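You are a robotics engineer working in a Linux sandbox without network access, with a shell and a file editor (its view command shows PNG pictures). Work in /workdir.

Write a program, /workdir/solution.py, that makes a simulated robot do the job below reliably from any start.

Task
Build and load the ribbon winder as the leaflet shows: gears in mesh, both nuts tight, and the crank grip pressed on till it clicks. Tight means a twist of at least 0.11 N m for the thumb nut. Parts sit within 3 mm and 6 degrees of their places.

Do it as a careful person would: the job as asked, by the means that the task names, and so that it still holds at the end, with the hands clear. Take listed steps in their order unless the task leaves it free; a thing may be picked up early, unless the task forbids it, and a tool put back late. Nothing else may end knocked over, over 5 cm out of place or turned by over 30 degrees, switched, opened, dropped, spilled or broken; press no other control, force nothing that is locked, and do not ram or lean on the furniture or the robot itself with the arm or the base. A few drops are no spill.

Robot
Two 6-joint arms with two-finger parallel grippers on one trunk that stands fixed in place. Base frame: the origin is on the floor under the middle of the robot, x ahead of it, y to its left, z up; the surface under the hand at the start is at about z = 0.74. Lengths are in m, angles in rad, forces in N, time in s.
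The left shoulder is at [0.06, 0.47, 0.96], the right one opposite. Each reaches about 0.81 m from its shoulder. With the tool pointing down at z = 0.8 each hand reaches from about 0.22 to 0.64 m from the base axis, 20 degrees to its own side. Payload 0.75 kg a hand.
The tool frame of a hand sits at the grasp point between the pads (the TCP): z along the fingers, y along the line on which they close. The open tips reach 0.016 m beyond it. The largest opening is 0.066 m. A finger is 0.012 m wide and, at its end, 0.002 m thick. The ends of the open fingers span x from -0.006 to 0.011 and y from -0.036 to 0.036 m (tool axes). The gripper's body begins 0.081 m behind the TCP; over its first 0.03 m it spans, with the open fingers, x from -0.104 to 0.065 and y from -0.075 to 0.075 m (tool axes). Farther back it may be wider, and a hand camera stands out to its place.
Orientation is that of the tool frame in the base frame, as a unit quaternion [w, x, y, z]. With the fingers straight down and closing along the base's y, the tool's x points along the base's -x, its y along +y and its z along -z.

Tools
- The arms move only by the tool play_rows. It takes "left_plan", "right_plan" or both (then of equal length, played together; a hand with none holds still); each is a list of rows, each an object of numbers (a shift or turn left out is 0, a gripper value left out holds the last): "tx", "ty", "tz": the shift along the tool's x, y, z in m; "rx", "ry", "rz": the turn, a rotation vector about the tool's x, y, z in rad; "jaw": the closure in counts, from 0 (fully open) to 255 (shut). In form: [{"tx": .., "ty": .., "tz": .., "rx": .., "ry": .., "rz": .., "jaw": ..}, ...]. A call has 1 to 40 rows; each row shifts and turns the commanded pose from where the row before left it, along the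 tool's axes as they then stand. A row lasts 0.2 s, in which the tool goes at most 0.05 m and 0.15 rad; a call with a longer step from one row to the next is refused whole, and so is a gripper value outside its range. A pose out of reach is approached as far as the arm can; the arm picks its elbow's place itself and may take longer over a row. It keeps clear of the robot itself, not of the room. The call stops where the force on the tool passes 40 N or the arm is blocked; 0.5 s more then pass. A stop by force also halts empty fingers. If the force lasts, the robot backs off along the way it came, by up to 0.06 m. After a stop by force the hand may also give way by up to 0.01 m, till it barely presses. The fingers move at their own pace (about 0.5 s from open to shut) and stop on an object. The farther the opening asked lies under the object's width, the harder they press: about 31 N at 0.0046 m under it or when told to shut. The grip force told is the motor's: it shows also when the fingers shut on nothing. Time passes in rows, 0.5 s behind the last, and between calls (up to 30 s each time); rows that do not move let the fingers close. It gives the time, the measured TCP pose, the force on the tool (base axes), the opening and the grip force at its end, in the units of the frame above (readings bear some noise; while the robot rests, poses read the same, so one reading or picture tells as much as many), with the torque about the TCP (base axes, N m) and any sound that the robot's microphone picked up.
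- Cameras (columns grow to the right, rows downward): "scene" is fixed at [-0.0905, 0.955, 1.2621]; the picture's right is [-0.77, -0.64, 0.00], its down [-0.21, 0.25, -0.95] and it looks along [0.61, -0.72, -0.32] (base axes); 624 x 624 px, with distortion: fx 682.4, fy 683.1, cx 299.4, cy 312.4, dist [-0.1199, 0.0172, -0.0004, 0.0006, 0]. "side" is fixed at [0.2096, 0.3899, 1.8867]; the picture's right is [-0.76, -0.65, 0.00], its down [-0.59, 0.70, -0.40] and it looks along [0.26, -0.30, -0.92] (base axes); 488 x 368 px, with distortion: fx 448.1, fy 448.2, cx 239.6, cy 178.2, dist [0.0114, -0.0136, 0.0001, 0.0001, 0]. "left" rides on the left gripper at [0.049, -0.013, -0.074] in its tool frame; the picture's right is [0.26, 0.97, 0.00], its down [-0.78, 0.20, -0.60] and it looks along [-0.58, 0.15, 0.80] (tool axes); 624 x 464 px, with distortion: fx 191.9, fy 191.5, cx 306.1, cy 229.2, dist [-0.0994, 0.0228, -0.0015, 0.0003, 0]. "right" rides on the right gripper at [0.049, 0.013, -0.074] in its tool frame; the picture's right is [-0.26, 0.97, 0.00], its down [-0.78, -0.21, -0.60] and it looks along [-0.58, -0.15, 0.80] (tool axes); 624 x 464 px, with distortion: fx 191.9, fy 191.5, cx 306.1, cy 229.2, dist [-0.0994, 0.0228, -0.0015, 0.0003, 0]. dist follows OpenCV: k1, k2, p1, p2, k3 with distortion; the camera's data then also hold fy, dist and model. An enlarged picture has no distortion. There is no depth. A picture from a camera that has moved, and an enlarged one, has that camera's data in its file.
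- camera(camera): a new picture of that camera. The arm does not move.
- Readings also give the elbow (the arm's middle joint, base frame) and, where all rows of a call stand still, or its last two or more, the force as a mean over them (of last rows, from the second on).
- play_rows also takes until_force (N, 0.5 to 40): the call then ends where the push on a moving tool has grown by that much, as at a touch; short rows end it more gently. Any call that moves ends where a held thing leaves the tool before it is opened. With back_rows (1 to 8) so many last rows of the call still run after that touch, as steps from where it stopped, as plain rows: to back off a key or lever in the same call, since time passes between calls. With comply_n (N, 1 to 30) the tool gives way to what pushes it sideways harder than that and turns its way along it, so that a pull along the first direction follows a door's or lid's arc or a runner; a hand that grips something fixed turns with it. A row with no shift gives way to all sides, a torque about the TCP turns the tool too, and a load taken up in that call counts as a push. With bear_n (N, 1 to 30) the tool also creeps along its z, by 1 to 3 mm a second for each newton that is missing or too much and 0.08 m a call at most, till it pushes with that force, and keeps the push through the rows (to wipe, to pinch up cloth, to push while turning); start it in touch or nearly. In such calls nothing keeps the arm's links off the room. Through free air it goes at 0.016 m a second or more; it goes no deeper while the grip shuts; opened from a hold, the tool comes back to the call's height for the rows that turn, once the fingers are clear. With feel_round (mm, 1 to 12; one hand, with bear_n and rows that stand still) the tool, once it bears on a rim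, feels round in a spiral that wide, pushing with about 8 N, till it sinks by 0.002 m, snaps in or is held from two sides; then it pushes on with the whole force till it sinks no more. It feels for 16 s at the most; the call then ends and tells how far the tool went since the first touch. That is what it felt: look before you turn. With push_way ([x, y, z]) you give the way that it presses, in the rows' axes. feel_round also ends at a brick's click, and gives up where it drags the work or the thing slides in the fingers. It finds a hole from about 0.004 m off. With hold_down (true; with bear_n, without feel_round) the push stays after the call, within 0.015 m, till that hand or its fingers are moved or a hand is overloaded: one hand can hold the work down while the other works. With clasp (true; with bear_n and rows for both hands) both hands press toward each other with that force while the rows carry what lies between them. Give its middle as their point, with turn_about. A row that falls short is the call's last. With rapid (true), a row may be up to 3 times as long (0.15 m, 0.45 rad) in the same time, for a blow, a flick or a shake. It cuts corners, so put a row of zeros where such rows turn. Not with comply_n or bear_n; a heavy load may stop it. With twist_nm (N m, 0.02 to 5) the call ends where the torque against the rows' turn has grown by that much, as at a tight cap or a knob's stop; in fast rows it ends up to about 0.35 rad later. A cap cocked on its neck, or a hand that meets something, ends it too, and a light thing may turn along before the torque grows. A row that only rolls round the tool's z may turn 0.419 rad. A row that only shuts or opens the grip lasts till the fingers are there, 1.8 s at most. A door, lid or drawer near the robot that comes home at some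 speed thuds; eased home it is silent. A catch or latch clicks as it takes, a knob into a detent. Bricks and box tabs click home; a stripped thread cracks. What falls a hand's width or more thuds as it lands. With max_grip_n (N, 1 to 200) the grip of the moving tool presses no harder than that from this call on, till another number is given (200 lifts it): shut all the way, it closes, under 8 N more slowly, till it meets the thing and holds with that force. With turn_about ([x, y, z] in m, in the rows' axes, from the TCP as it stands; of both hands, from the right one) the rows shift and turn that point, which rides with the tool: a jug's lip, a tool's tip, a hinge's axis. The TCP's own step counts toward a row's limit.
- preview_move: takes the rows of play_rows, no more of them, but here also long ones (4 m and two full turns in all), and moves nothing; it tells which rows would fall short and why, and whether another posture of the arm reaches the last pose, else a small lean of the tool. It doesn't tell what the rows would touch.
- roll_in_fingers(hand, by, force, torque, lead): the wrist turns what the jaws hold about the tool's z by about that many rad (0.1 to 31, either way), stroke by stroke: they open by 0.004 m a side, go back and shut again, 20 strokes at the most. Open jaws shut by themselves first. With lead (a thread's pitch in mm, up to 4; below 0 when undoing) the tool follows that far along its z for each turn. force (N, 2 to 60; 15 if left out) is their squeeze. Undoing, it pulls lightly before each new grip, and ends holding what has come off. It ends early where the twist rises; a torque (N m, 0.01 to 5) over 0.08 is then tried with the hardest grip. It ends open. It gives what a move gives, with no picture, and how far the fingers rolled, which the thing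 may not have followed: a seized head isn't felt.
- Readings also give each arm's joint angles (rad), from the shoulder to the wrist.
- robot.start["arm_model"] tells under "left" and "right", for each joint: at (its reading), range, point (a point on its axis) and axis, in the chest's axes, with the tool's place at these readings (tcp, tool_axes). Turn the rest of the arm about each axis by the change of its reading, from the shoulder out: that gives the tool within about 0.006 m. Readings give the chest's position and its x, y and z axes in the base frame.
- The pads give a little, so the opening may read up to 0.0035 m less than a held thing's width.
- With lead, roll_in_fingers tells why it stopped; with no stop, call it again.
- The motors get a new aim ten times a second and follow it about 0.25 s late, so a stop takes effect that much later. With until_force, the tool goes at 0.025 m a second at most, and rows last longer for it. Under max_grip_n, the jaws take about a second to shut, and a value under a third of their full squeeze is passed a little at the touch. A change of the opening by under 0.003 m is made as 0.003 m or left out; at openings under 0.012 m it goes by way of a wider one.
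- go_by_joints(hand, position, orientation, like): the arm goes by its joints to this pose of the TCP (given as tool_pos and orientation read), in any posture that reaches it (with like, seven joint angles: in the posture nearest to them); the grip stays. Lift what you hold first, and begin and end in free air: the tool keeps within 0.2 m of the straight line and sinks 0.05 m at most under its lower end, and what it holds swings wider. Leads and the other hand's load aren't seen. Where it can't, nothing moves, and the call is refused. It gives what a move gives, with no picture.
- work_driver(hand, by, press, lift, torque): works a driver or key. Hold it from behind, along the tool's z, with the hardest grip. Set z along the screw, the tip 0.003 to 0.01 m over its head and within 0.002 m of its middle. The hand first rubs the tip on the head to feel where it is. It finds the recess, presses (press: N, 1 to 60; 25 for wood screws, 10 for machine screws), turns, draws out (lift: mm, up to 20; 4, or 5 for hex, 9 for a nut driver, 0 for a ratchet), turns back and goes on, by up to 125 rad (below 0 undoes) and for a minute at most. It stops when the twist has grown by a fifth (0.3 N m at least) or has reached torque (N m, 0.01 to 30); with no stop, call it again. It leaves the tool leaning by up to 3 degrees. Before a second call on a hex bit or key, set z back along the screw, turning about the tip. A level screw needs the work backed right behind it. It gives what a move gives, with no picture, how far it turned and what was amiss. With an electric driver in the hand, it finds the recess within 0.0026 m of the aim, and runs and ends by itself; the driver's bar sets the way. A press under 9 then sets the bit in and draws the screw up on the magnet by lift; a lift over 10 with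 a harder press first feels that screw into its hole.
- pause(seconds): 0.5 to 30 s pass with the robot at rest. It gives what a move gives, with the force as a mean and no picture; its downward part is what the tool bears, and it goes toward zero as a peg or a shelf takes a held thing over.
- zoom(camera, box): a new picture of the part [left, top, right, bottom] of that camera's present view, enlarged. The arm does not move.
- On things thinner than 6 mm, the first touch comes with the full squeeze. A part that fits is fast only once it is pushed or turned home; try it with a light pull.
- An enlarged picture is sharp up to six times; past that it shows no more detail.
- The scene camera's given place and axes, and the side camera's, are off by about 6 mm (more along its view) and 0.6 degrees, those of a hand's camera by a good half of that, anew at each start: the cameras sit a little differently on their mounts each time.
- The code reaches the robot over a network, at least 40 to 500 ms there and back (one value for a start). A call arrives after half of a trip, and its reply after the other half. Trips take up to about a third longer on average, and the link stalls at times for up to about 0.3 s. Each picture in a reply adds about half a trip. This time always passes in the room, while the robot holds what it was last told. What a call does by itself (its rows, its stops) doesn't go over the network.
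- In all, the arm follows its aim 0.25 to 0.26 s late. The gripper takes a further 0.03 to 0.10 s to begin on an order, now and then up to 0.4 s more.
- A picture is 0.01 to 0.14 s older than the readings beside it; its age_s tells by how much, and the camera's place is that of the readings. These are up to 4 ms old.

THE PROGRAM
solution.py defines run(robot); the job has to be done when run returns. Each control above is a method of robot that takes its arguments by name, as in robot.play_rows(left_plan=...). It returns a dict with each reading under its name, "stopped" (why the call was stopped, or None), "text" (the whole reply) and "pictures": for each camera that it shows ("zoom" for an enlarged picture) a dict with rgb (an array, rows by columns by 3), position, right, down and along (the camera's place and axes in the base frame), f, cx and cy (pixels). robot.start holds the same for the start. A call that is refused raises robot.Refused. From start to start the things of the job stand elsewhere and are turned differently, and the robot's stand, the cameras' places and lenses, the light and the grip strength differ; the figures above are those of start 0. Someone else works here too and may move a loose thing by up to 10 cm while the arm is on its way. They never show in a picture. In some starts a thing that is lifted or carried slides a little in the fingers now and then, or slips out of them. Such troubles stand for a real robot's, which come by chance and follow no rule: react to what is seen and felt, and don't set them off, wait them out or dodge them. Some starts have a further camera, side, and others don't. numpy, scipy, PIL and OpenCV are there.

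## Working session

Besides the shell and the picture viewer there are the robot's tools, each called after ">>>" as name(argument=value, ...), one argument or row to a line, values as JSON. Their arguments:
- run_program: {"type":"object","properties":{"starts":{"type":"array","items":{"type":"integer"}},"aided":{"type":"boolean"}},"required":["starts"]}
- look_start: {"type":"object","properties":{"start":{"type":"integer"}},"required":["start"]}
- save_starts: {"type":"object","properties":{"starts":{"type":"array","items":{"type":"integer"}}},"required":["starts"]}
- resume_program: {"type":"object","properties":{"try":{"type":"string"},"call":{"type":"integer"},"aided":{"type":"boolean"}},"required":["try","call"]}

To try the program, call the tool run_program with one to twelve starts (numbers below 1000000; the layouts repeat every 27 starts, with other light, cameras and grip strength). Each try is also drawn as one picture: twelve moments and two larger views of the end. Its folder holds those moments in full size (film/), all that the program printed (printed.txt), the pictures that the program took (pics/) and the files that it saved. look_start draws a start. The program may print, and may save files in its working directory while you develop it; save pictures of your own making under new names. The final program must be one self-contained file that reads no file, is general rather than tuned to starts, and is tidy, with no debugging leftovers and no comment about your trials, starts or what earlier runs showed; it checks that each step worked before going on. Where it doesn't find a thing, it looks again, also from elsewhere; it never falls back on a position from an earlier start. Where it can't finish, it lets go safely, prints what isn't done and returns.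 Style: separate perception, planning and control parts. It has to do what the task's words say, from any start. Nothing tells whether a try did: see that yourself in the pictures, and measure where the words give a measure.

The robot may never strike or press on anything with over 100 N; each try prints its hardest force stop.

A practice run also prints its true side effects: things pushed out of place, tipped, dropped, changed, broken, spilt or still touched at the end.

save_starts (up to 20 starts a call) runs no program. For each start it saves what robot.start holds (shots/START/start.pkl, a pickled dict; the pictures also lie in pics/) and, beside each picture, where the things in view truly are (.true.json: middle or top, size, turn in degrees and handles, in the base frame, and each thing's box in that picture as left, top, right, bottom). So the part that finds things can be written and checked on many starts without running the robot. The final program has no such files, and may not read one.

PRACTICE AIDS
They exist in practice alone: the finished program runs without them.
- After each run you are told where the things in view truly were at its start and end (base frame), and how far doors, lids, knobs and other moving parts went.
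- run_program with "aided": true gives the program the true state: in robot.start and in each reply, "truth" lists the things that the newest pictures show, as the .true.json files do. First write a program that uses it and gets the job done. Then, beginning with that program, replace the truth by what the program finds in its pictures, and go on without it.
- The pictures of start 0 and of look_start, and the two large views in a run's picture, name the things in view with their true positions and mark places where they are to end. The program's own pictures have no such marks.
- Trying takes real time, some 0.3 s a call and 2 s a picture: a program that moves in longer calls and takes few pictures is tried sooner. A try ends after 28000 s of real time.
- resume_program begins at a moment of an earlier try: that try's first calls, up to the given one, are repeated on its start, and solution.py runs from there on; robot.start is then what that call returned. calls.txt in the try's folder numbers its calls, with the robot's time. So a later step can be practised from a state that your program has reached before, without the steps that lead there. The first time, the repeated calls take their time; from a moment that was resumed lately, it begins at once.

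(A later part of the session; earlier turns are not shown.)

View /workdir/runs/002_start0/z0.png

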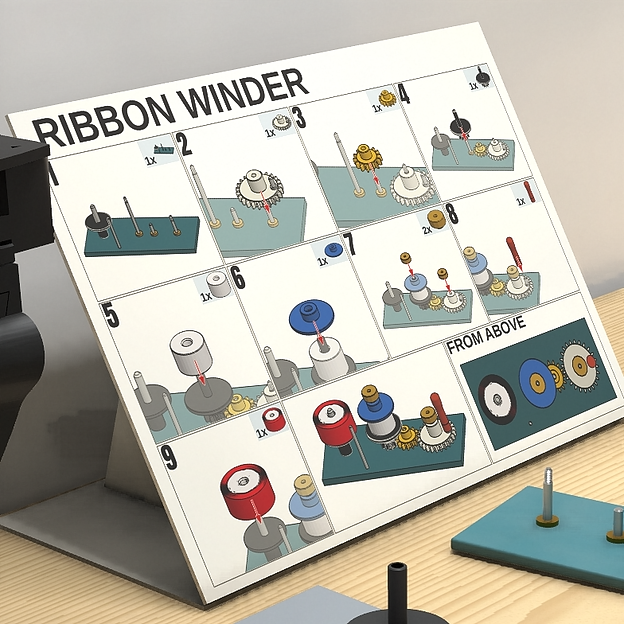

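View /workdir/runs/002_start0/z5.png

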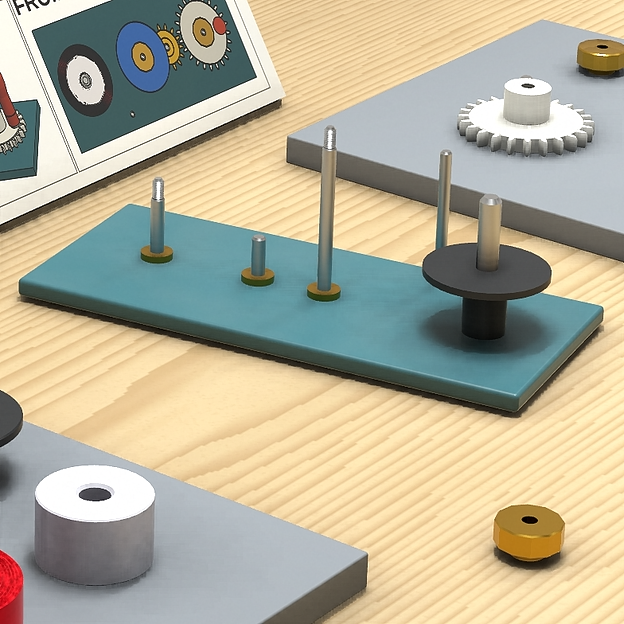

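View /workdir/runs/002_start0/z6.png

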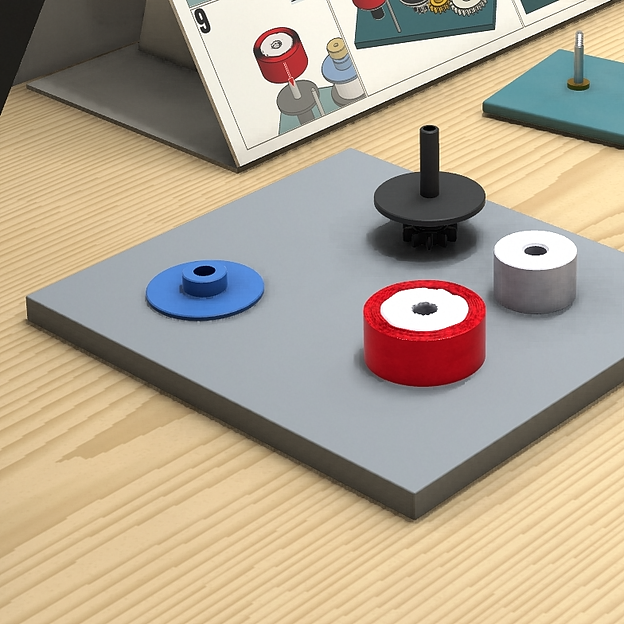

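View /workdir/runs/002_start0/z7.png

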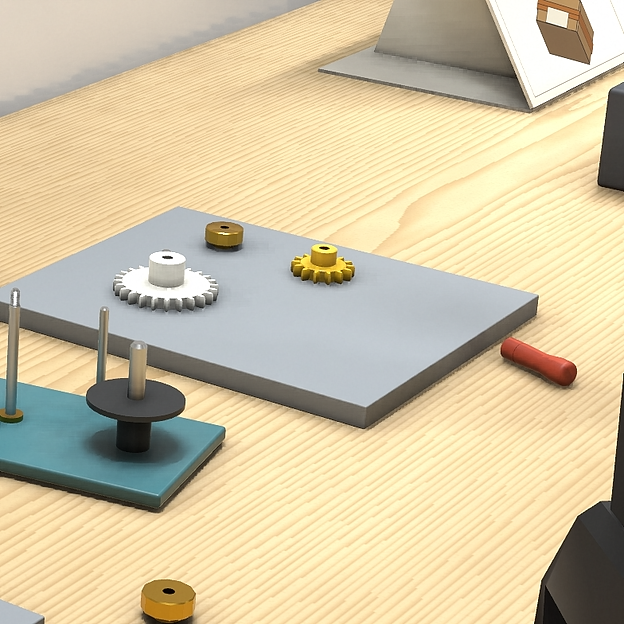

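View /workdir/runs/002_start0/z1.png

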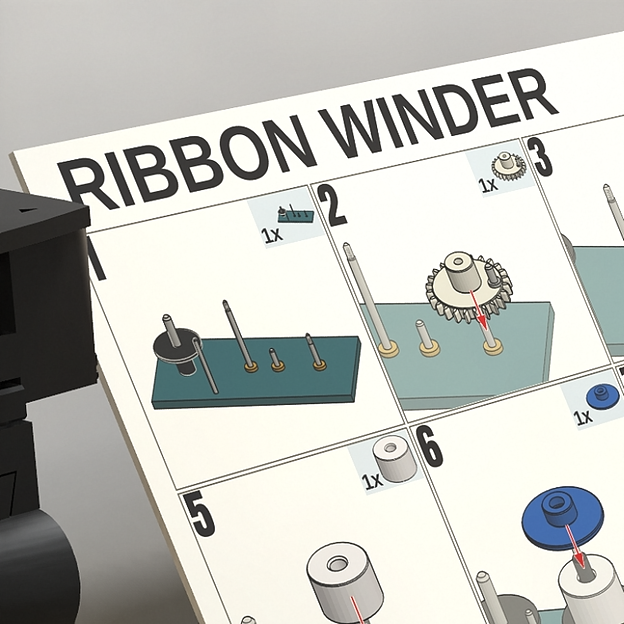

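View /workdir/runs/002_start0/z2.png

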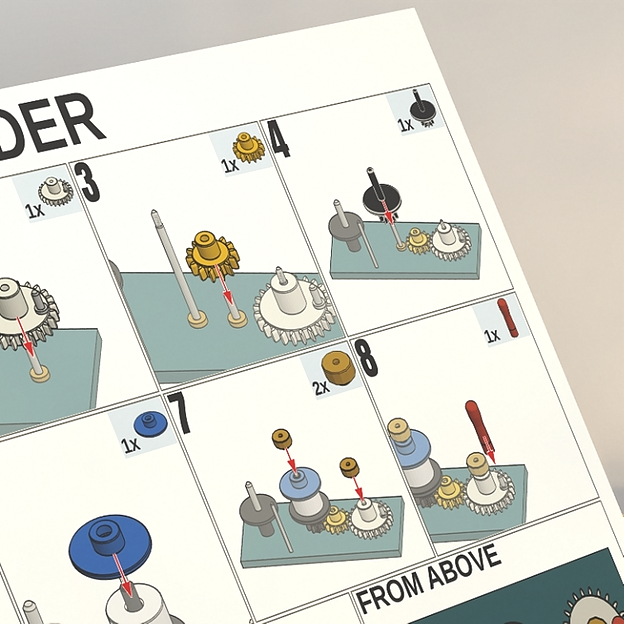

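View /workdir/runs/002_start0/z3.png

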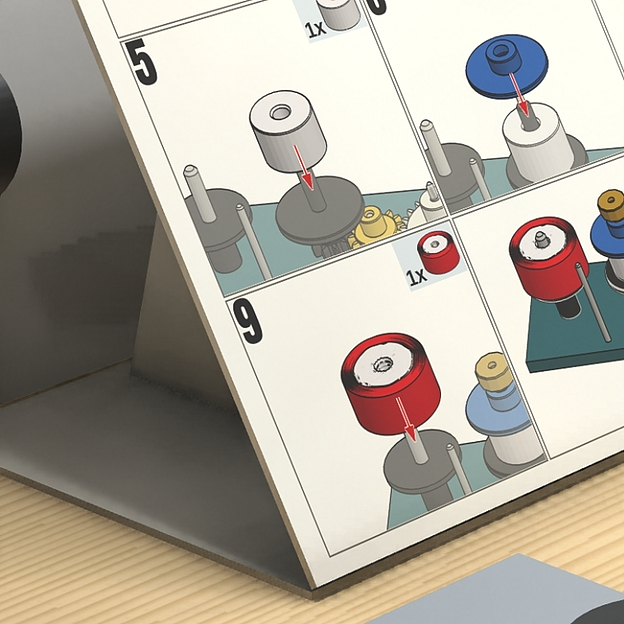

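View /workdir/runs/002_start0/z4.png

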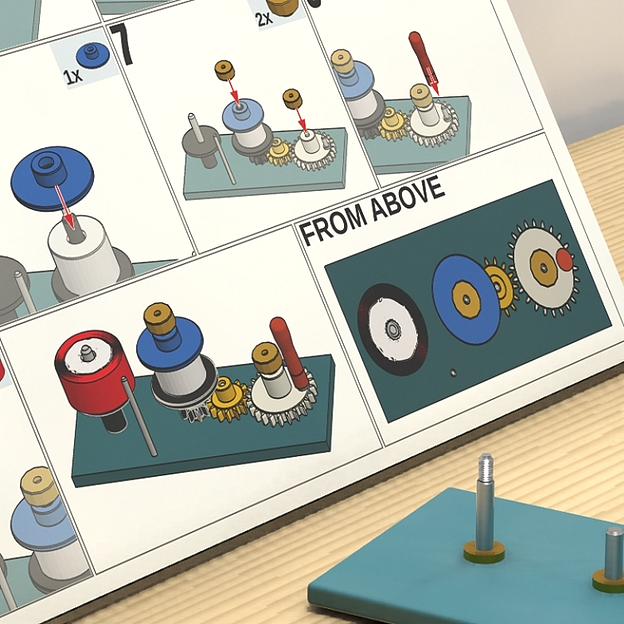

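View /workdir/runs/002_start0/film.png

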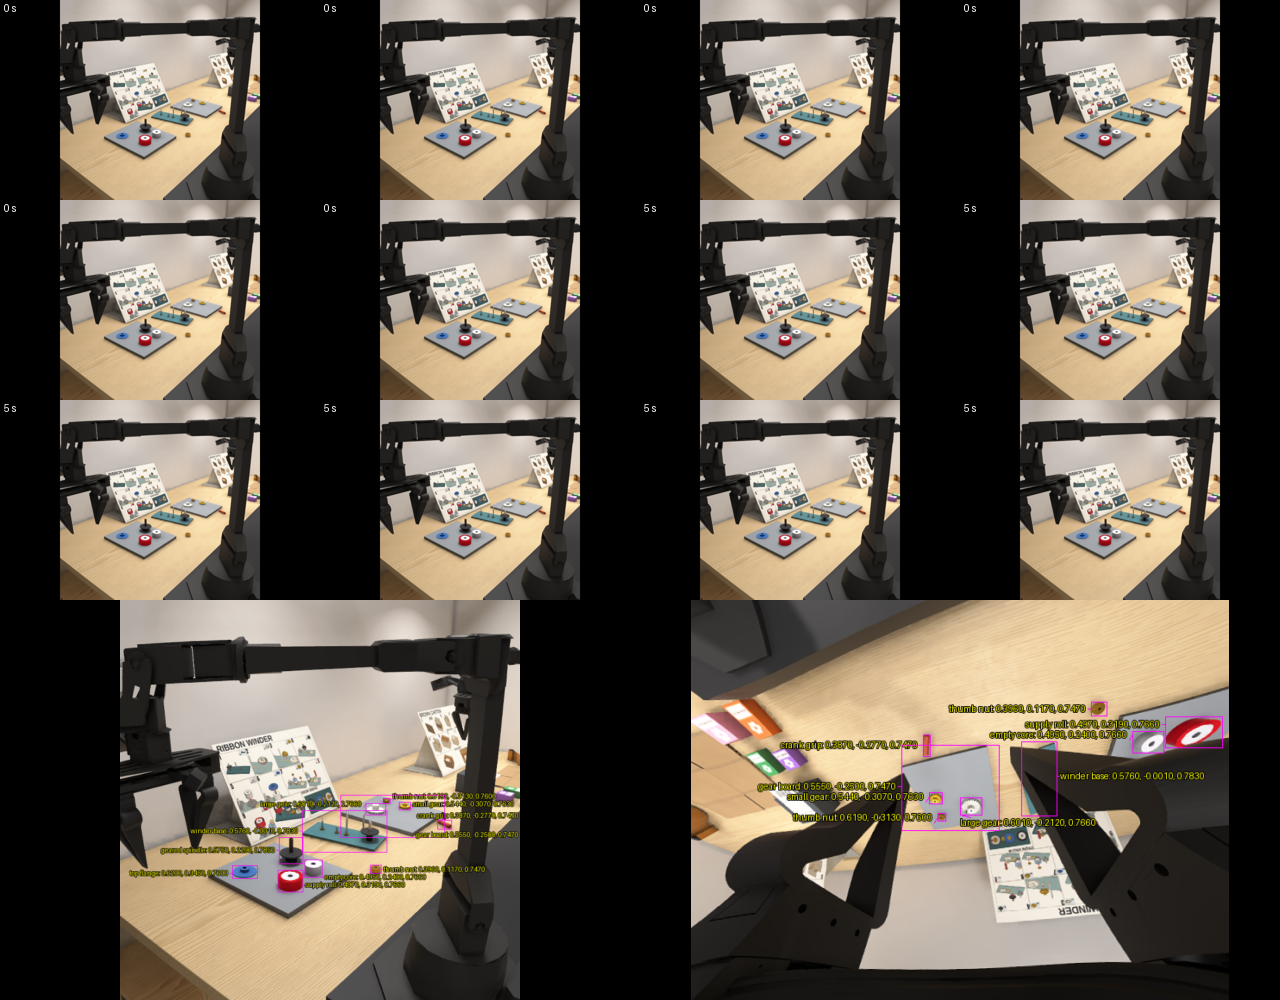

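```bash
cd /workdir; cat > /tmp/ov.py <<'EOF'
import pickle, json, glob, numpy as np
from PIL import Image
ims=[]
for i in range(20):
    s=pickle.load(open(f'shots/{i}/start.pkl','rb'))
    th={}
    for f in sorted(glob.glob(f'shots/{i}/pics/*.true.json')):
        for t in json.load(open(f))['things']:
            th[(t['name'],tuple(t['centre']))]=t
    print('---',i, list(s['pictures'].keys()), s['left_tool_pos'], s['right_tool_pos'], s['chest position'])
    print('  scene', s['pictures']['scene']['position'], s['pictures']['scene']['along'], s['pictures']['scene']['f'], s['pictures']['scene']['rgb'].shape, s['pictures']['left']['rgb'].shape, s['pictures']['left']['f'])
    for k,t in sorted(th.items()):
        print('    ',t['name'],t['centre'],t['size'],t['yaw'],t['tilt'],t['foot_top_z'])
    ims.append(Image.fromarray(s['pictures']['scene']['rgb']))
for k in range(0,20,6):
    W=Image.new('RGB',(624*3,624*2))
    for j,im in enumerate(ims[k:k+6]):
        W.paste(im,((j%3)*624,(j//3)*624))
    W.save(f'/tmp/ov{k}.png')
EOF
python3 /tmp/ov.py > /tmp/ov.txt; head -75 /tmp/ov.txt; grep -E '^---|scene' /tmp/ov.txt
```

```text
--- 0 ['scene', 'right', 'left', 'side'] [0.3319, 0.7123, 1.0468] [0.3084, -0.1736, 1.0628] [-0.0001, 0.0, 0.9601]
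  scene [-0.0905  0.955   1.2621] [ 0.6088 -0.7247 -0.3227] 682.4 (624, 624, 3) (464, 624, 3) 191.9
     crank grip [0.387, -0.277, 0.747] [0.015, 0.015, 0.05] -113.0 89 [0.738, 0.756]
     empty core [0.495, 0.24, 0.766] [0.04, 0.04, 0.025] -90.0 0 [0.754, 0.779]
     gear board [0.555, -0.25, 0.747] [0.23, 0.26, 0.014] -90.0 0 [0.74, 0.754]
     geared spindle [0.575, 0.229, 0.785] [0.057, 0.057, 0.063] 167.0 0 [0.754, 0.817]
     large gear [0.601, -0.212, 0.766] [0.064, 0.064, 0.024] -57.0 0 [0.754, 0.778]
     small gear [0.544, -0.307, 0.763] [0.039, 0.039, 0.018] -166.0 0 [0.754, 0.772]
     supply roll [0.497, 0.319, 0.766] [0.057, 0.057, 0.025] 63.0 0 [0.754, 0.779]
     thumb nut [0.396, 0.117, 0.747] [0.025, 0.025, 0.013] 170.0 0 [0.74, 0.753]
     thumb nut [0.619, -0.313, 0.76] [0.025, 0.025, 0.013] -154.0 0 [0.754, 0.767]
     top flange [0.62, 0.345, 0.76] [0.057, 0.057, 0.012] -90.0 0 [0.754, 0.766]
     winder base [0.576, -0.001, 0.783] [0.225, 0.1, 0.085] 11.0 0 [0.74, 0.825]
--- 1 ['scene', 'right', 'left', 'side'] [0.3362, 0.1119, 1.0024] [0.3371, -0.1069, 1.0311] [-0.0001, -0.0001, 0.9601]
  scene [0.2755 1.1748 1.2301] [ 0.2128 -0.9322 -0.2927] 763.4 (624, 624, 3) (464, 624, 3) 191.9
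     crank grip [0.385, -0.268, 0.747] [0.015, 0.015, 0.05] -176.0 89 [0.739, 0.755]
     empty core [0.532, 0.243, 0.766] [0.04, 0.04, 0.025] -96.0 0 [0.754, 0.779]
     gear board [0.555, -0.25, 0.747] [0.23, 0.26, 0.014] -90.0 0 [0.74, 0.754]
     geared spindle [0.62, 0.248, 0.785] [0.057, 0.057, 0.063] -88.0 0 [0.754, 0.817]
     large gear [0.615, -0.205, 0.766] [0.064, 0.064, 0.024] -90.0 0 [0.754, 0.778]
     small gear [0.62, -0.31, 0.763] [0.039, 0.039, 0.018] -90.0 0 [0.754, 0.772]
     spool board [0.553, 0.296, 0.747] [0.23, 0.26, 0.014] -88.0 0 [0.74, 0.754]
     supply roll [0.537, 0.33, 0.766] [0.057, 0.057, 0.025] -104.0 0 [0.754, 0.779]
     thumb nut [0.44, -0.257, 0.76] [0.025, 0.025, 0.013] -3.0 0 [0.754, 0.767]
     thumb nut [0.532, -0.26, 0.76] [0.025, 0.025, 0.013] -123.0 0 [0.754, 0.767]
     top flange [0.616, 0.353, 0.76] [0.057, 0.057, 0.012] -88.0 0 [0.754, 0.766]
     winder base [0.545, 0.011, 0.783] [0.225, 0.1, 0.085] -114.0 0 [0.74, 0.825]
--- 2 ['scene', 'right', 'left', 'side'] [0.367, 0.2009, 1.019] [0.3345, -0.1159, 1.0525] [0.0003, -0.0, 0.9599]
  scene [0.0319 0.6866 1.1149] [ 0.6125 -0.7396 -0.2791] 657.4 (624, 624, 3) (464, 624, 3) 191.9
     crank grip [0.689, -0.101, 0.754] [0.015, 0.015, 0.05] 97.0 110 [0.739, 0.77]
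     empty core [0.58, 0.264, 0.766] [0.04, 0.04, 0.025] -107.0 0 [0.754, 0.779]
     gear board [0.604, -0.242, 0.747] [0.23, 0.26, 0.014] -85.0 0 [0.74, 0.754]
     geared spindle [0.67, 0.24, 0.785] [0.057, 0.057, 0.063] -90.0 0 [0.754, 0.817]
     large gear [0.665, -0.245, 0.766] [0.064, 0.064, 0.024] 9.0 0 [0.754, 0.778]
     small gear [0.551, -0.308, 0.763] [0.039, 0.039, 0.018] 156.0 0 [0.754, 0.772]
     spool board [0.605, 0.29, 0.747] [0.23, 0.26, 0.014] -90.0 0 [0.74, 0.754]
     supply roll [0.545, 0.345, 0.766] [0.057, 0.057, 0.025] -90.0 0 [0.754, 0.779]
     thumb nut [0.537, -0.41, 0.747] [0.025, 0.025, 0.013] 39.0 0 [0.74, 0.753]
     thumb nut [0.572, -0.249, 0.76] [0.025, 0.025, 0.013] -61.0 0 [0.754, 0.767]
     top flange [0.626, 0.34, 0.76] [0.057, 0.057, 0.012] -21.0 0 [0.754, 0.766]
     winder base [0.622, 0.029, 0.783] [0.225, 0.1, 0.085] -21.0 0 [0.74, 0.825]
--- 3 ['scene', 'right', 'left', 'side'] [0.3424, 0.0903, 1.0343] [0.3671, -0.2005, 1.0254] [-0.0002, 0.0, 0.9601]
  scene [0.2067 0.662  1.2734] [ 0.3544 -0.8003 -0.4837] 691.1 (624, 624, 3) (464, 624, 3) 191.9
     crank grip [0.459, -0.201, 0.747] [0.015, 0.015, 0.05] 83.0 89 [0.737, 0.757]
     empty core [0.542, 0.133, 0.766] [0.04, 0.04, 0.025] -26.0 0 [0.754, 0.779]
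     gear board [0.54, -0.38, 0.747] [0.23, 0.26, 0.014] -89.0 0 [0.74, 0.754]
     geared spindle [0.62, 0.14, 0.785] [0.057, 0.057, 0.063] -90.0 0 [0.754, 0.817]
     large gear [0.599, -0.334, 0.766] [0.064, 0.064, 0.024] -89.0 0 [0.754, 0.778]
     small gear [0.572, -0.402, 0.763] [0.039, 0.039, 0.018] 1.0 0 [0.754, 0.772]
     spool board [0.555, 0.19, 0.747] [0.23, 0.26, 0.014] -90.0 0 [0.74, 0.754]
     supply roll [0.495, 0.245, 0.766] [0.057, 0.057, 0.025] -90.0 0 [0.754, 0.779]
     thumb nut [0.416, 0.032, 0.747] [0.025, 0.025, 0.013] 126.0 0 [0.74, 0.753]
     thumb nut [0.501, -0.35, 0.76] [0.025, 0.025, 0.013] 90.0 0 [0.754, 0.767]
     top flange [0.608, 0.236, 0.76] [0.057, 0.057, 0.012] -126.0 0 [0.754, 0.766]
     winder base [0.546, -0.067, 0.783] [0.225, 0.1, 0.085] -76.0 0 [0.74, 0.825]
--- 4 ['scene', 'right', 'left', 'side'] [0.3039, 0.1812, 1.0841] [0.3433, -0.6946, 0.9702] [0.0001, 0.0001, 0.96]
  scene [0.1465 0.7582 1.2014] [ 0.4205 -0.8208 -0.3866] 681.2 (624, 624, 3) (464, 624, 3) 191.9
--- 0 ['scene', 'right', 'left', 'side'] [0.3319, 0.7123, 1.0468] [0.3084, -0.1736, 1.0628] [-0.0001, 0.0, 0.9601]
  scene [-0.0905  0.955   1.2621] [ 0.6088 -0.7247 -0.3227] 682.4 (624, 624, 3) (464, 624, 3) 191.9
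--- 1 ['scene', 'right', 'left', 'side'] [0.3362, 0.1119, 1.0024] [0.3371, -0.1069, 1.0311] [-0.0001, -0.0001, 0.9601]
  scene [0.2755 1.1748 1.2301] [ 0.2128 -0.9322 -0.2927] 763.4 (624, 624, 3) (464, 624, 3) 191.9
--- 2 ['scene', 'right', 'left', 'side'] [0.367, 0.2009, 1.019] [0.3345, -0.1159, 1.0525] [0.0003, -0.0, 0.9599]
  scene [0.0319 0.6866 1.1149] [ 0.6125 -0.7396 -0.2791] 657.4 (624, 624, 3) (464, 624, 3) 191.9
--- 3 ['scene', 'right', 'left', 'side'] [0.3424, 0.0903, 1.0343] [0.3671, -0.2005, 1.0254] [-0.0002, 0.0, 0.9601]
  scene [0.2067 0.662  1.2734] [ 0.3544 -0.8003 -0.4837] 691.1 (624, 624, 3) (464, 624, 3) 191.9
--- 4 ['scene', 'right', 'left', 'side'] [0.3039, 0.1812, 1.0841] [0.3433, -0.6946, 0.9702] [0.0001, 0.0001, 0.96]
  scene [0.1465 0.7582 1.2014] [ 0.4205 -0.8208 -0.3866] 681.2 (624, 624, 3) (464, 624, 3) 191.9Traceback (most recent call last):
  File "/tmp/ov.py", line 13, in <module>
    print('    ',t['name'],t['centre'],t['size'],t['yaw'],t['tilt'],t['foot_top_z'])
                                       ~^^^^^^^^
KeyError: 'size'
```

```bash
cd /workdir; cat shots/4/pics/000_scene.true.json; echo; sed -i "s/print('    ',t\['name'\].*/print('    ',t['name'],t['centre'],t.get('yaw'),t.get('tilt'),t.get('foot_top_z'), '' if 'size' in t else t)/" /tmp/ov.py; python3 /tmp/ov.py > /tmp/ov.txt; grep -E '^---|scene' /tmp/ov.txt;  grep -E 'crank' /tmp/ov.txt; grep -E 'winder base' /tmp/ov.txt; grep -E 'nut' /tmp/ov.txt
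```

```text
{"time_s": 0.0, "things": [{"name": "winder base", "centre": [0.527, 0.068, 0.783], "size": [0.225, 0.1, 0.085], "yaw": 170.0, "tilt": 0, "foot_top_z": [0.74, 0.825], "box": [197, 349, 373, 455]}, {"name": "large gear", "centre": [0.611, -0.187, 0.766], "size": [0.064, 0.064, 0.024], "yaw": -90.0, "tilt": 0, "foot_top_z": [0.754, 0.778], "box": [292, 309, 330, 333]}, {"name": "small gear", "centre": [0.556, -0.274, 0.763], "size": [0.039, 0.039, 0.018], "yaw": 94.0, "tilt": 0, "foot_top_z": [0.754, 0.772], "box": [350, 303, 373, 319]}, {"name": "geared spindle", "centre": [0.568, 0.232, 0.785], "size": [0.057, 0.057, 0.063], "yaw": 149.0, "tilt": 0, "foot_top_z": [0.754, 0.817], "box": [156, 407, 207, 463]}, {"name": "empty core", "centre": [0.495, 0.24, 0.766], "size": [0.04, 0.04, 0.025], "yaw": -90.0, "tilt": 0, "foot_top_z": [0.754, 0.779], "box": [212, 448, 251, 488]}, {"name": "top flange", "centre": [0.62, 0.345, 0.76], "size": [0.057, 0.057, 0.012], "yaw": -90.0, "tilt": 0, "foot_top_z": [0.754, 0.766], "box": [54, 475, 110, 511]}, {"name": "supply roll", "centre": [0.54, 0.338, 0.766], "size": [0.057, 0.057, 0.025], "yaw": 12.0, "tilt": 0, "foot_top_z": [0.754, 0.779], "box": [112, 477, 171, 532]}, {"name": "thumb nut", "centre": [0.554, -0.12, 0.76], "size": [0.025, 0.025, 0.013], "yaw": -55.0, "tilt": 0, "foot_top_z": [0.754, 0.767], "box": [316, 336, 333, 349]}, {"name": "thumb nut", "centre": [0.492, -0.192, 0.76], "size": [0.025, 0.025, 0.013], "yaw": 151.0, "tilt": 0, "foot_top_z": [0.754, 0.767], "box": [371, 327, 386, 339]}, {"name": "crank grip", "centre": [0.637, -0.075, 0.747], "size": [0.015, 0.015, 0.05], "yaw": 152.0, "tilt": 89, "foot_top_z": [0.738, 0.756], "box": [249, 344, 281, 358]}, {"name": "shipping label", "centre": [0.415, -0.7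, 0.815], "size": [0.076, 0.114, 0.0], "yaw": -90.0, "tilt": 0, "foot_top_z": [0.814, 0.816], "box": [468, 227, 527, 243]}, {"name": "label feeder", "centre": [0.441, -0.7, 0.777], "size": [0.12, 0.118, 0.075], "yaw": -90.0, "tilt": 0, "foot_top_z": [0.74, 0.815], "box": [451, 224, 518, 276]}, {"name": "hair clip box", "centre": [0.31, -0.655, 0.756], "size": [0.05, 0.055, 0.032], "yaw": -90.0, "tilt": 0, "foot_top_z": [0.74, 0.772], "box": [524, 261, 556, 286]}, {"name": "satin petal box", "centre": [0.21, -0.655, 0.755], "size": [0.05, 0.075, 0.03], "yaw": -91.0, "tilt": 0, "foot_top_z": [0.74, 0.77], "box": [568, 268, 604, 293]}, {"name": "brown carton left wall", "centre": [0.32, -0.89, 0.748], "moves": "turns", "axis": [-1.0, 0.0, 0.0], "pivot": [0.32, -0.965, 0.749], "now": 2.0, "shut_open": [90.0, 0.0], "box": [525, 237, 575, 257]}, {"name": "brown carton left top flap", "centre": [0.405, -0.89, 0.748], "handles": [[0.435, -0.89, 0.748]], "moves": "turns", "axis": [0.0, 1.0, -0.03], "pivot": [0.367, -0.89, 0.748], "now": 0.0, "shut_open": [90.0, 0.0], "box": [512, 236, 537, 255]}]}
--- 0 ['scene', 'right', 'left', 'side'] [0.3319, 0.7123, 1.0468] [0.3084, -0.1736, 1.0628] [-0.0001, 0.0, 0.9601]
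  scene [-0.0905  0.955   1.2621] [ 0.6088 -0.7247 -0.3227] 682.4 (624, 624, 3) (464, 624, 3) 191.9
--- 1 ['scene', 'right', 'left', 'side'] [0.3362, 0.1119, 1.0024] [0.3371, -0.1069, 1.0311] [-0.0001, -0.0001, 0.9601]
  scene [0.2755 1.1748 1.2301] [ 0.2128 -0.9322 -0.2927] 763.4 (624, 624, 3) (464, 624, 3) 191.9
--- 2 ['scene', 'right', 'left', 'side'] [0.367, 0.2009, 1.019] [0.3345, -0.1159, 1.0525] [0.0003, -0.0, 0.9599]
  scene [0.0319 0.6866 1.1149] [ 0.6125 -0.7396 -0.2791] 657.4 (624, 624, 3) (464, 624, 3) 191.9
--- 3 ['scene', 'right', 'left', 'side'] [0.3424, 0.0903, 1.0343] [0.3671, -0.2005, 1.0254] [-0.0002, 0.0, 0.9601]
  scene [0.2067 0.662  1.2734] [ 0.3544 -0.8003 -0.4837] 691.1 (624, 624, 3) (464, 624, 3) 191.9
--- 4 ['scene', 'right', 'left', 'side'] [0.3039, 0.1812, 1.0841] [0.3433, -0.6946, 0.9702] [0.0001, 0.0001, 0.96]
  scene [0.1465 0.7582 1.2014] [ 0.4205 -0.8208 -0.3866] 681.2 (624, 624, 3) (464, 624, 3) 191.9
--- 5 ['scene', 'right', 'left', 'side'] [0.3481, 0.0671, 1.0268] [0.3631, -0.208, 1.0383] [0.0001, 0.0, 0.9597]
  scene [-0.0132 -0.7207  1.1886] [ 0.5725  0.7399 -0.3534] 562.1 (624, 624, 3) (464, 624, 3) 191.9
--- 6 ['scene', 'right', 'left', 'side'] [0.3848, 0.1632, 0.9763] [0.3279, -0.1342, 1.0548] [-0.0001, -0.0001, 0.9599]
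  scene [ 0.2733 -0.837   1.1979] [ 0.3027  0.8775 -0.3719] 609.7 (624, 624, 3) (464, 624, 3) 191.9
--- 7 ['scene', 'right', 'left', 'side'] [0.3194, 0.7261, 1.0554] [0.3387, -0.1014, 1.0077] [-0.0, 0.0001, 0.96]
  scene [ 0.0912 -0.7192  1.0996] [ 0.4966  0.8269 -0.2639] 578.1 (624, 624, 3) (464, 624, 3) 191.9
--- 8 ['scene', 'right', 'left', 'side'] [0.3363, 0.1095, 0.9769] [0.3427, -0.2401, 1.0765] [0.0001, 0.0, 0.9602]
  scene [ 0.0518 -1.1714  1.3303] [ 0.3419  0.8616 -0.3751] 763.4 (624, 624, 3) (464, 624, 3) 191.9
--- 9 ['scene', 'right', 'left', 'side'] [0.368, 0.1991, 1.0385] [0.3183, -0.1551, 1.0209] [0.0, 0.0003, 0.96]
  scene [ 0.1741 -1.1023  1.4357] [ 0.2448  0.8497 -0.467 ] 763.4 (624, 624, 3) (464, 624, 3) 191.9
--- 10 ['scene', 'right', 'left', 'side'] [0.3958, 0.1346, 0.9762] [0.3285, -0.7177, 1.0741] [0.0002, -0.0001, 0.9599]
  scene [-0.0069 -1.034   1.2169] [ 0.4648  0.8329 -0.3006] 671.5 (624, 624, 3) (464, 624, 3) 191.9
--- 11 ['scene', 'right', 'left', 'side'] [0.3256, 0.7194, 1.0588] [0.3371, -0.1068, 1.0445] [-0.0, -0.0002, 0.96]
  scene [0.0397 1.0798 1.1319] [ 0.3896 -0.898  -0.2044] 763.4 (624, 624, 3) (464, 624, 3) 191.9
--- 12 ['scene', 'right', 'left', 'side'] [0.3633, 0.6706, 1.0417] [0.3656, -0.2031, 1.0217] [-0.0002, 0.0001, 0.96]
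  scene [ 0.2187 -0.8203  1.1575] [ 0.3789  0.8607 -0.34  ] 653.4 (624, 624, 3) (464, 624, 3) 191.9
--- 13 ['scene', 'right', 'left', 'side'] [0.3411, 0.0947, 1.0468] [0.3306, -0.2561, 1.0557] [-0.0002, -0.0001, 0.96]
  scene [0.2301 0.6973 1.1694] [ 0.3247 -0.8757 -0.3574] 697.8 (624, 624, 3) (464, 624, 3) 191.9
--- 14 ['scene', 'right', 'left', 'side'] [0.3362, 0.1096, 1.0409] [0.2621, -0.1246, 1.0945] [-0.0001, -0.0, 0.96]
  scene [ 0.1209 -0.6946  1.2273] [ 0.4332  0.7919 -0.4304] 610.9 (624, 624, 3) (464, 624, 3) 191.9
--- 15 ['scene', 'right', 'left', 'side'] [0.3332, 0.1201, 1.0276] [0.3181, -0.1566, 1.0438] [-0.0, 0.0, 0.9601]
  scene [ 0.25   -0.8074  1.1524] [ 0.3225  0.8843 -0.3377] 620.9 (624, 624, 3) (464, 624, 3) 191.9
--- 16 ['scene', 'right', 'left', 'side'] [0.3229, 0.1457, 1.0457] [0.3257, -0.7196, 1.0699] [-0.0, -0.0, 0.96]
  scene [-0.1292  0.9882  1.3964] [ 0.4775 -0.7551 -0.4493] 763.4 (624, 624, 3) (464, 624, 3) 191.9
--- 17 ['scene', 'right', 'left', 'side'] [0.3308, 0.1272, 0.9987] [0.3258, -0.1397, 1.0403] [0.0, 0.0, 0.9601]
  scene [ 0.1468 -0.7989  1.1753] [ 0.4045  0.8504 -0.3364] 613.1 (624, 624, 3) (464, 624, 3) 191.9
--- 18 ['scene', 'right', 'left', 'side'] [0.3856, 0.1626, 0.9755] [0.3962, -0.1335, 0.975] [0.0, 0.0, 0.96]
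  scene [0.1048 1.1772 1.232 ] [ 0.3185 -0.9052 -0.2815] 763.4 (624, 624, 3) (464, 624, 3) 191.9
--- 19 ['scene', 'right', 'left', 'side'] [0.3432, 0.0861, 0.9758] [0.3902, -0.2392, 1.0419] [-0.0001, 0.0001, 0.96]
  scene [ 0.3627 -0.8905  1.2201] [ 0.213   0.8845 -0.4151] 648.4 (624, 624, 3) (464, 624, 3) 191.9
     crank grip [0.387, -0.277, 0.747] -113.0 89 [0.738, 0.756] 
     crank grip [0.385, -0.268, 0.747] -176.0 89 [0.739, 0.755] 
     crank grip [0.689, -0.101, 0.754] 97.0 110 [0.739, 0.77] 
     crank grip [0.459, -0.201, 0.747] 83.0 89 [0.737, 0.757] 
     crank grip [0.637, -0.075, 0.747] 152.0 89 [0.738, 0.756] 
     crank grip [0.411, -0.172, 0.747] -119.0 89 [0.738, 0.756] 
     crank grip [0.419, -0.297, 0.758] 162.0 120 [0.738, 0.778] 
     crank grip [0.392, -0.234, 0.747] 177.0 89 [0.736, 0.758] 
     crank grip [0.435, -0.402, 0.761] 158.0 88 [0.752, 0.77] 
     crank grip [0.594, -0.388, 0.747] -92.0 89 [0.736, 0.758] 
     crank grip [0.702, -0.385, 0.747] 121.0 89 [0.736, 0.758] 
     crank grip [0.526, -0.383, 0.747] 145.0 89 [0.738, 0.756] 
     crank grip [0.501, -0.316, 0.761] -126.0 88 [0.753, 0.769] 
     crank grip [0.583, -0.501, 0.747] 163.0 89 [0.738, 0.756] 
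     crank grip [0.615, -0.168, 0.761] -53.0 88 [0.753, 0.769] 
     crank grip [0.483, -0.256, 0.761] 175.0 88 [0.753, 0.769] 
     crank grip [0.676, -0.114, 0.747] 165.0 89 [0.738, 0.756] 
     crank grip [0.533, -0.187, 0.761] -93.0 88 [0.753, 0.769] 
     crank grip [0.71, -0.268, 0.747] -145.0 89 [0.736, 0.758] 
     crank grip [0.719, -0.366, 0.747] 130.0 89 [0.738, 0.756] 
     winder base [0.576, -0.001, 0.783] 11.0 0 [0.74, 0.825] 
     winder base [0.545, 0.011, 0.783] -114.0 0 [0.74, 0.825] 
     winder base [0.622, 0.029, 0.783] -21.0 0 [0.74, 0.825] 
     winder base [0.546, -0.067, 0.783] -76.0 0 [0.74, 0.825] 
     winder base [0.527, 0.068, 0.783] 170.0 0 [0.74, 0.825] 
     winder base [0.552, -0.07, 0.783] -86.0 0 [0.74, 0.825] 
     winder base [0.546, 0.012, 0.783] 118.0 0 [0.74, 0.825] 
     winder base [0.542, 0.015, 0.783] -118.0 0 [0.74, 0.825] 
     winder base [0.524, -0.081, 0.783] -124.0 0 [0.74, 0.825] 
     winder base [0.526, 0.037, 0.783] -88.0 0 [0.74, 0.825] 
     winder base [0.546, 0.013, 0.783] 108.0 0 [0.74, 0.825] 
     winder base [0.513, -0.033, 0.783] -166.0 0 [0.74, 0.825] 
     winder base [0.591, -0.077, 0.783] 41.0 0 [0.74, 0.825] 
     winder base [0.571, -0.068, 0.783] -114.0 0 [0.74, 0.825] 
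     winder base [0.566, 0.008, 0.783] 64.0 0 [0.74, 0.825] 
     winder base [0.536, -0.021, 0.783] -10.0 0 [0.74, 0.825] 
     winder base [0.522, -0.001, 0.783] -85.0 0 [0.74, 0.825] 
     winder base [0.551, -0.006, 0.783] 172.0 0 [0.74, 0.825] 
     winder base [0.512, 0.007, 0.783] -83.0 0 [0.74, 0.825] 
     winder base [0.537, -0.032, 0.783] -67.0 0 [0.74, 0.825] 
     thumb nut [0.396, 0.117, 0.747] 170.0 0 [0.74, 0.753] 
     thumb nut [0.619, -0.313, 0.76] -154.0 0 [0.754, 0.767] 
     thumb nut [0.44, -0.257, 0.76] -3.0 0 [0.754, 0.767] 
     thumb nut [0.532, -0.26, 0.76] -123.0 0 [0.754, 0.767] 
     thumb nut [0.537, -0.41, 0.747] 39.0 0 [0.74, 0.753] 
     thumb nut [0.572, -0.249, 0.76] -61.0 0 [0.754, 0.767] 
     thumb nut [0.416, 0.032, 0.747] 126.0 0 [0.74, 0.753] 
     thumb nut [0.501, -0.35, 0.76] 90.0 0 [0.754, 0.767] 
     thumb nut [0.492, -0.192, 0.76] 151.0 0 [0.754, 0.767] 
     thumb nut [0.554, -0.12, 0.76] -55.0 0 [0.754, 0.767] 
     thumb nut [0.492, -0.347, 0.76] -91.0 0 [0.754, 0.767] 
     thumb nut [0.54, -0.272, 0.76] -70.0 0 [0.754, 0.767] 
     thumb nut [0.536, -0.283, 0.76] 63.0 0 [0.754, 0.767] 
     thumb nut [0.716, -0.331, 0.747] 29.0 0 [0.74, 0.753] 
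     thumb nut [0.51, -0.227, 0.76] 64.0 0 [0.754, 0.767] 
     thumb nut [0.69, -0.189, 0.752] 59.0 56 [0.734, 0.77] 
     thumb nut [0.506, -0.41, 0.76] -141.0 0 [0.754, 0.767] 
     thumb nut [0.546, -0.457, 0.76] -106.0 0 [0.754, 0.767] 
     thumb nut [0.437, -0.093, 0.747] 18.0 0 [0.74, 0.753] 
     thumb nut [0.585, -0.268, 0.76] -2.0 0 [0.754, 0.767] 
     thumb nut [0.466, -0.375, 0.75] -133.0 38 [0.734, 0.765] 
     thumb nut [0.53, -0.287, 0.76] 176.0 0 [0.754, 0.767] 
     thumb nut [0.438, 0.104, 0.747] 78.0 0 [0.74, 0.753] 
     thumb nut [0.531, -0.208, 0.76] -57.0 0 [0.754, 0.767] 
     thumb nut [0.531, -0.246, 0.76] 74.0 0 [0.754, 0.767] 
     thumb nut [0.623, -0.399, 0.76] -33.0 0 [0.754, 0.767] 
     thumb nut [0.55, -0.364, 0.76] -86.0 0 [0.754, 0.767] 
     thumb nut [0.674, -0.382, 0.76] -28.0 0 [0.754, 0.767] 
     thumb nut [0.427, -0.292, 0.76] 118.0 0 [0.754, 0.767] 
     thumb nut [0.493, -0.308, 0.76] 44.0 0 [0.754, 0.767] 
     thumb nut [0.503, -0.291, 0.76] -94.0 0 [0.754, 0.767] 
     thumb nut [0.707, -0.28, 0.747] -132.0 0 [0.74, 0.753] 
     thumb nut [0.446, -0.203, 0.76] -133.0 0 [0.754, 0.767] 
     thumb nut [0.585, -0.303, 0.76] -6.0 0 [0.754, 0.767] 
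     thumb nut [0.528, -0.253, 0.76] -167.0 0 [0.754, 0.767] 
     thumb nut [0.607, -0.373, 0.76] 28.0 0 [0.754, 0.767] 
     thumb nut [0.498, -0.281, 0.76] 133.0 0 [0.754, 0.767] 
     thumb nut [0.543, -0.179, 0.76] 165.0 0 [0.754, 0.767] 
     thumb nut [0.408, -0.341, 0.747] 132.0 0 [0.74, 0.753] 
     thumb nut [0.566, -0.352, 0.76] -17.0 0 [0.754, 0.767] 
```

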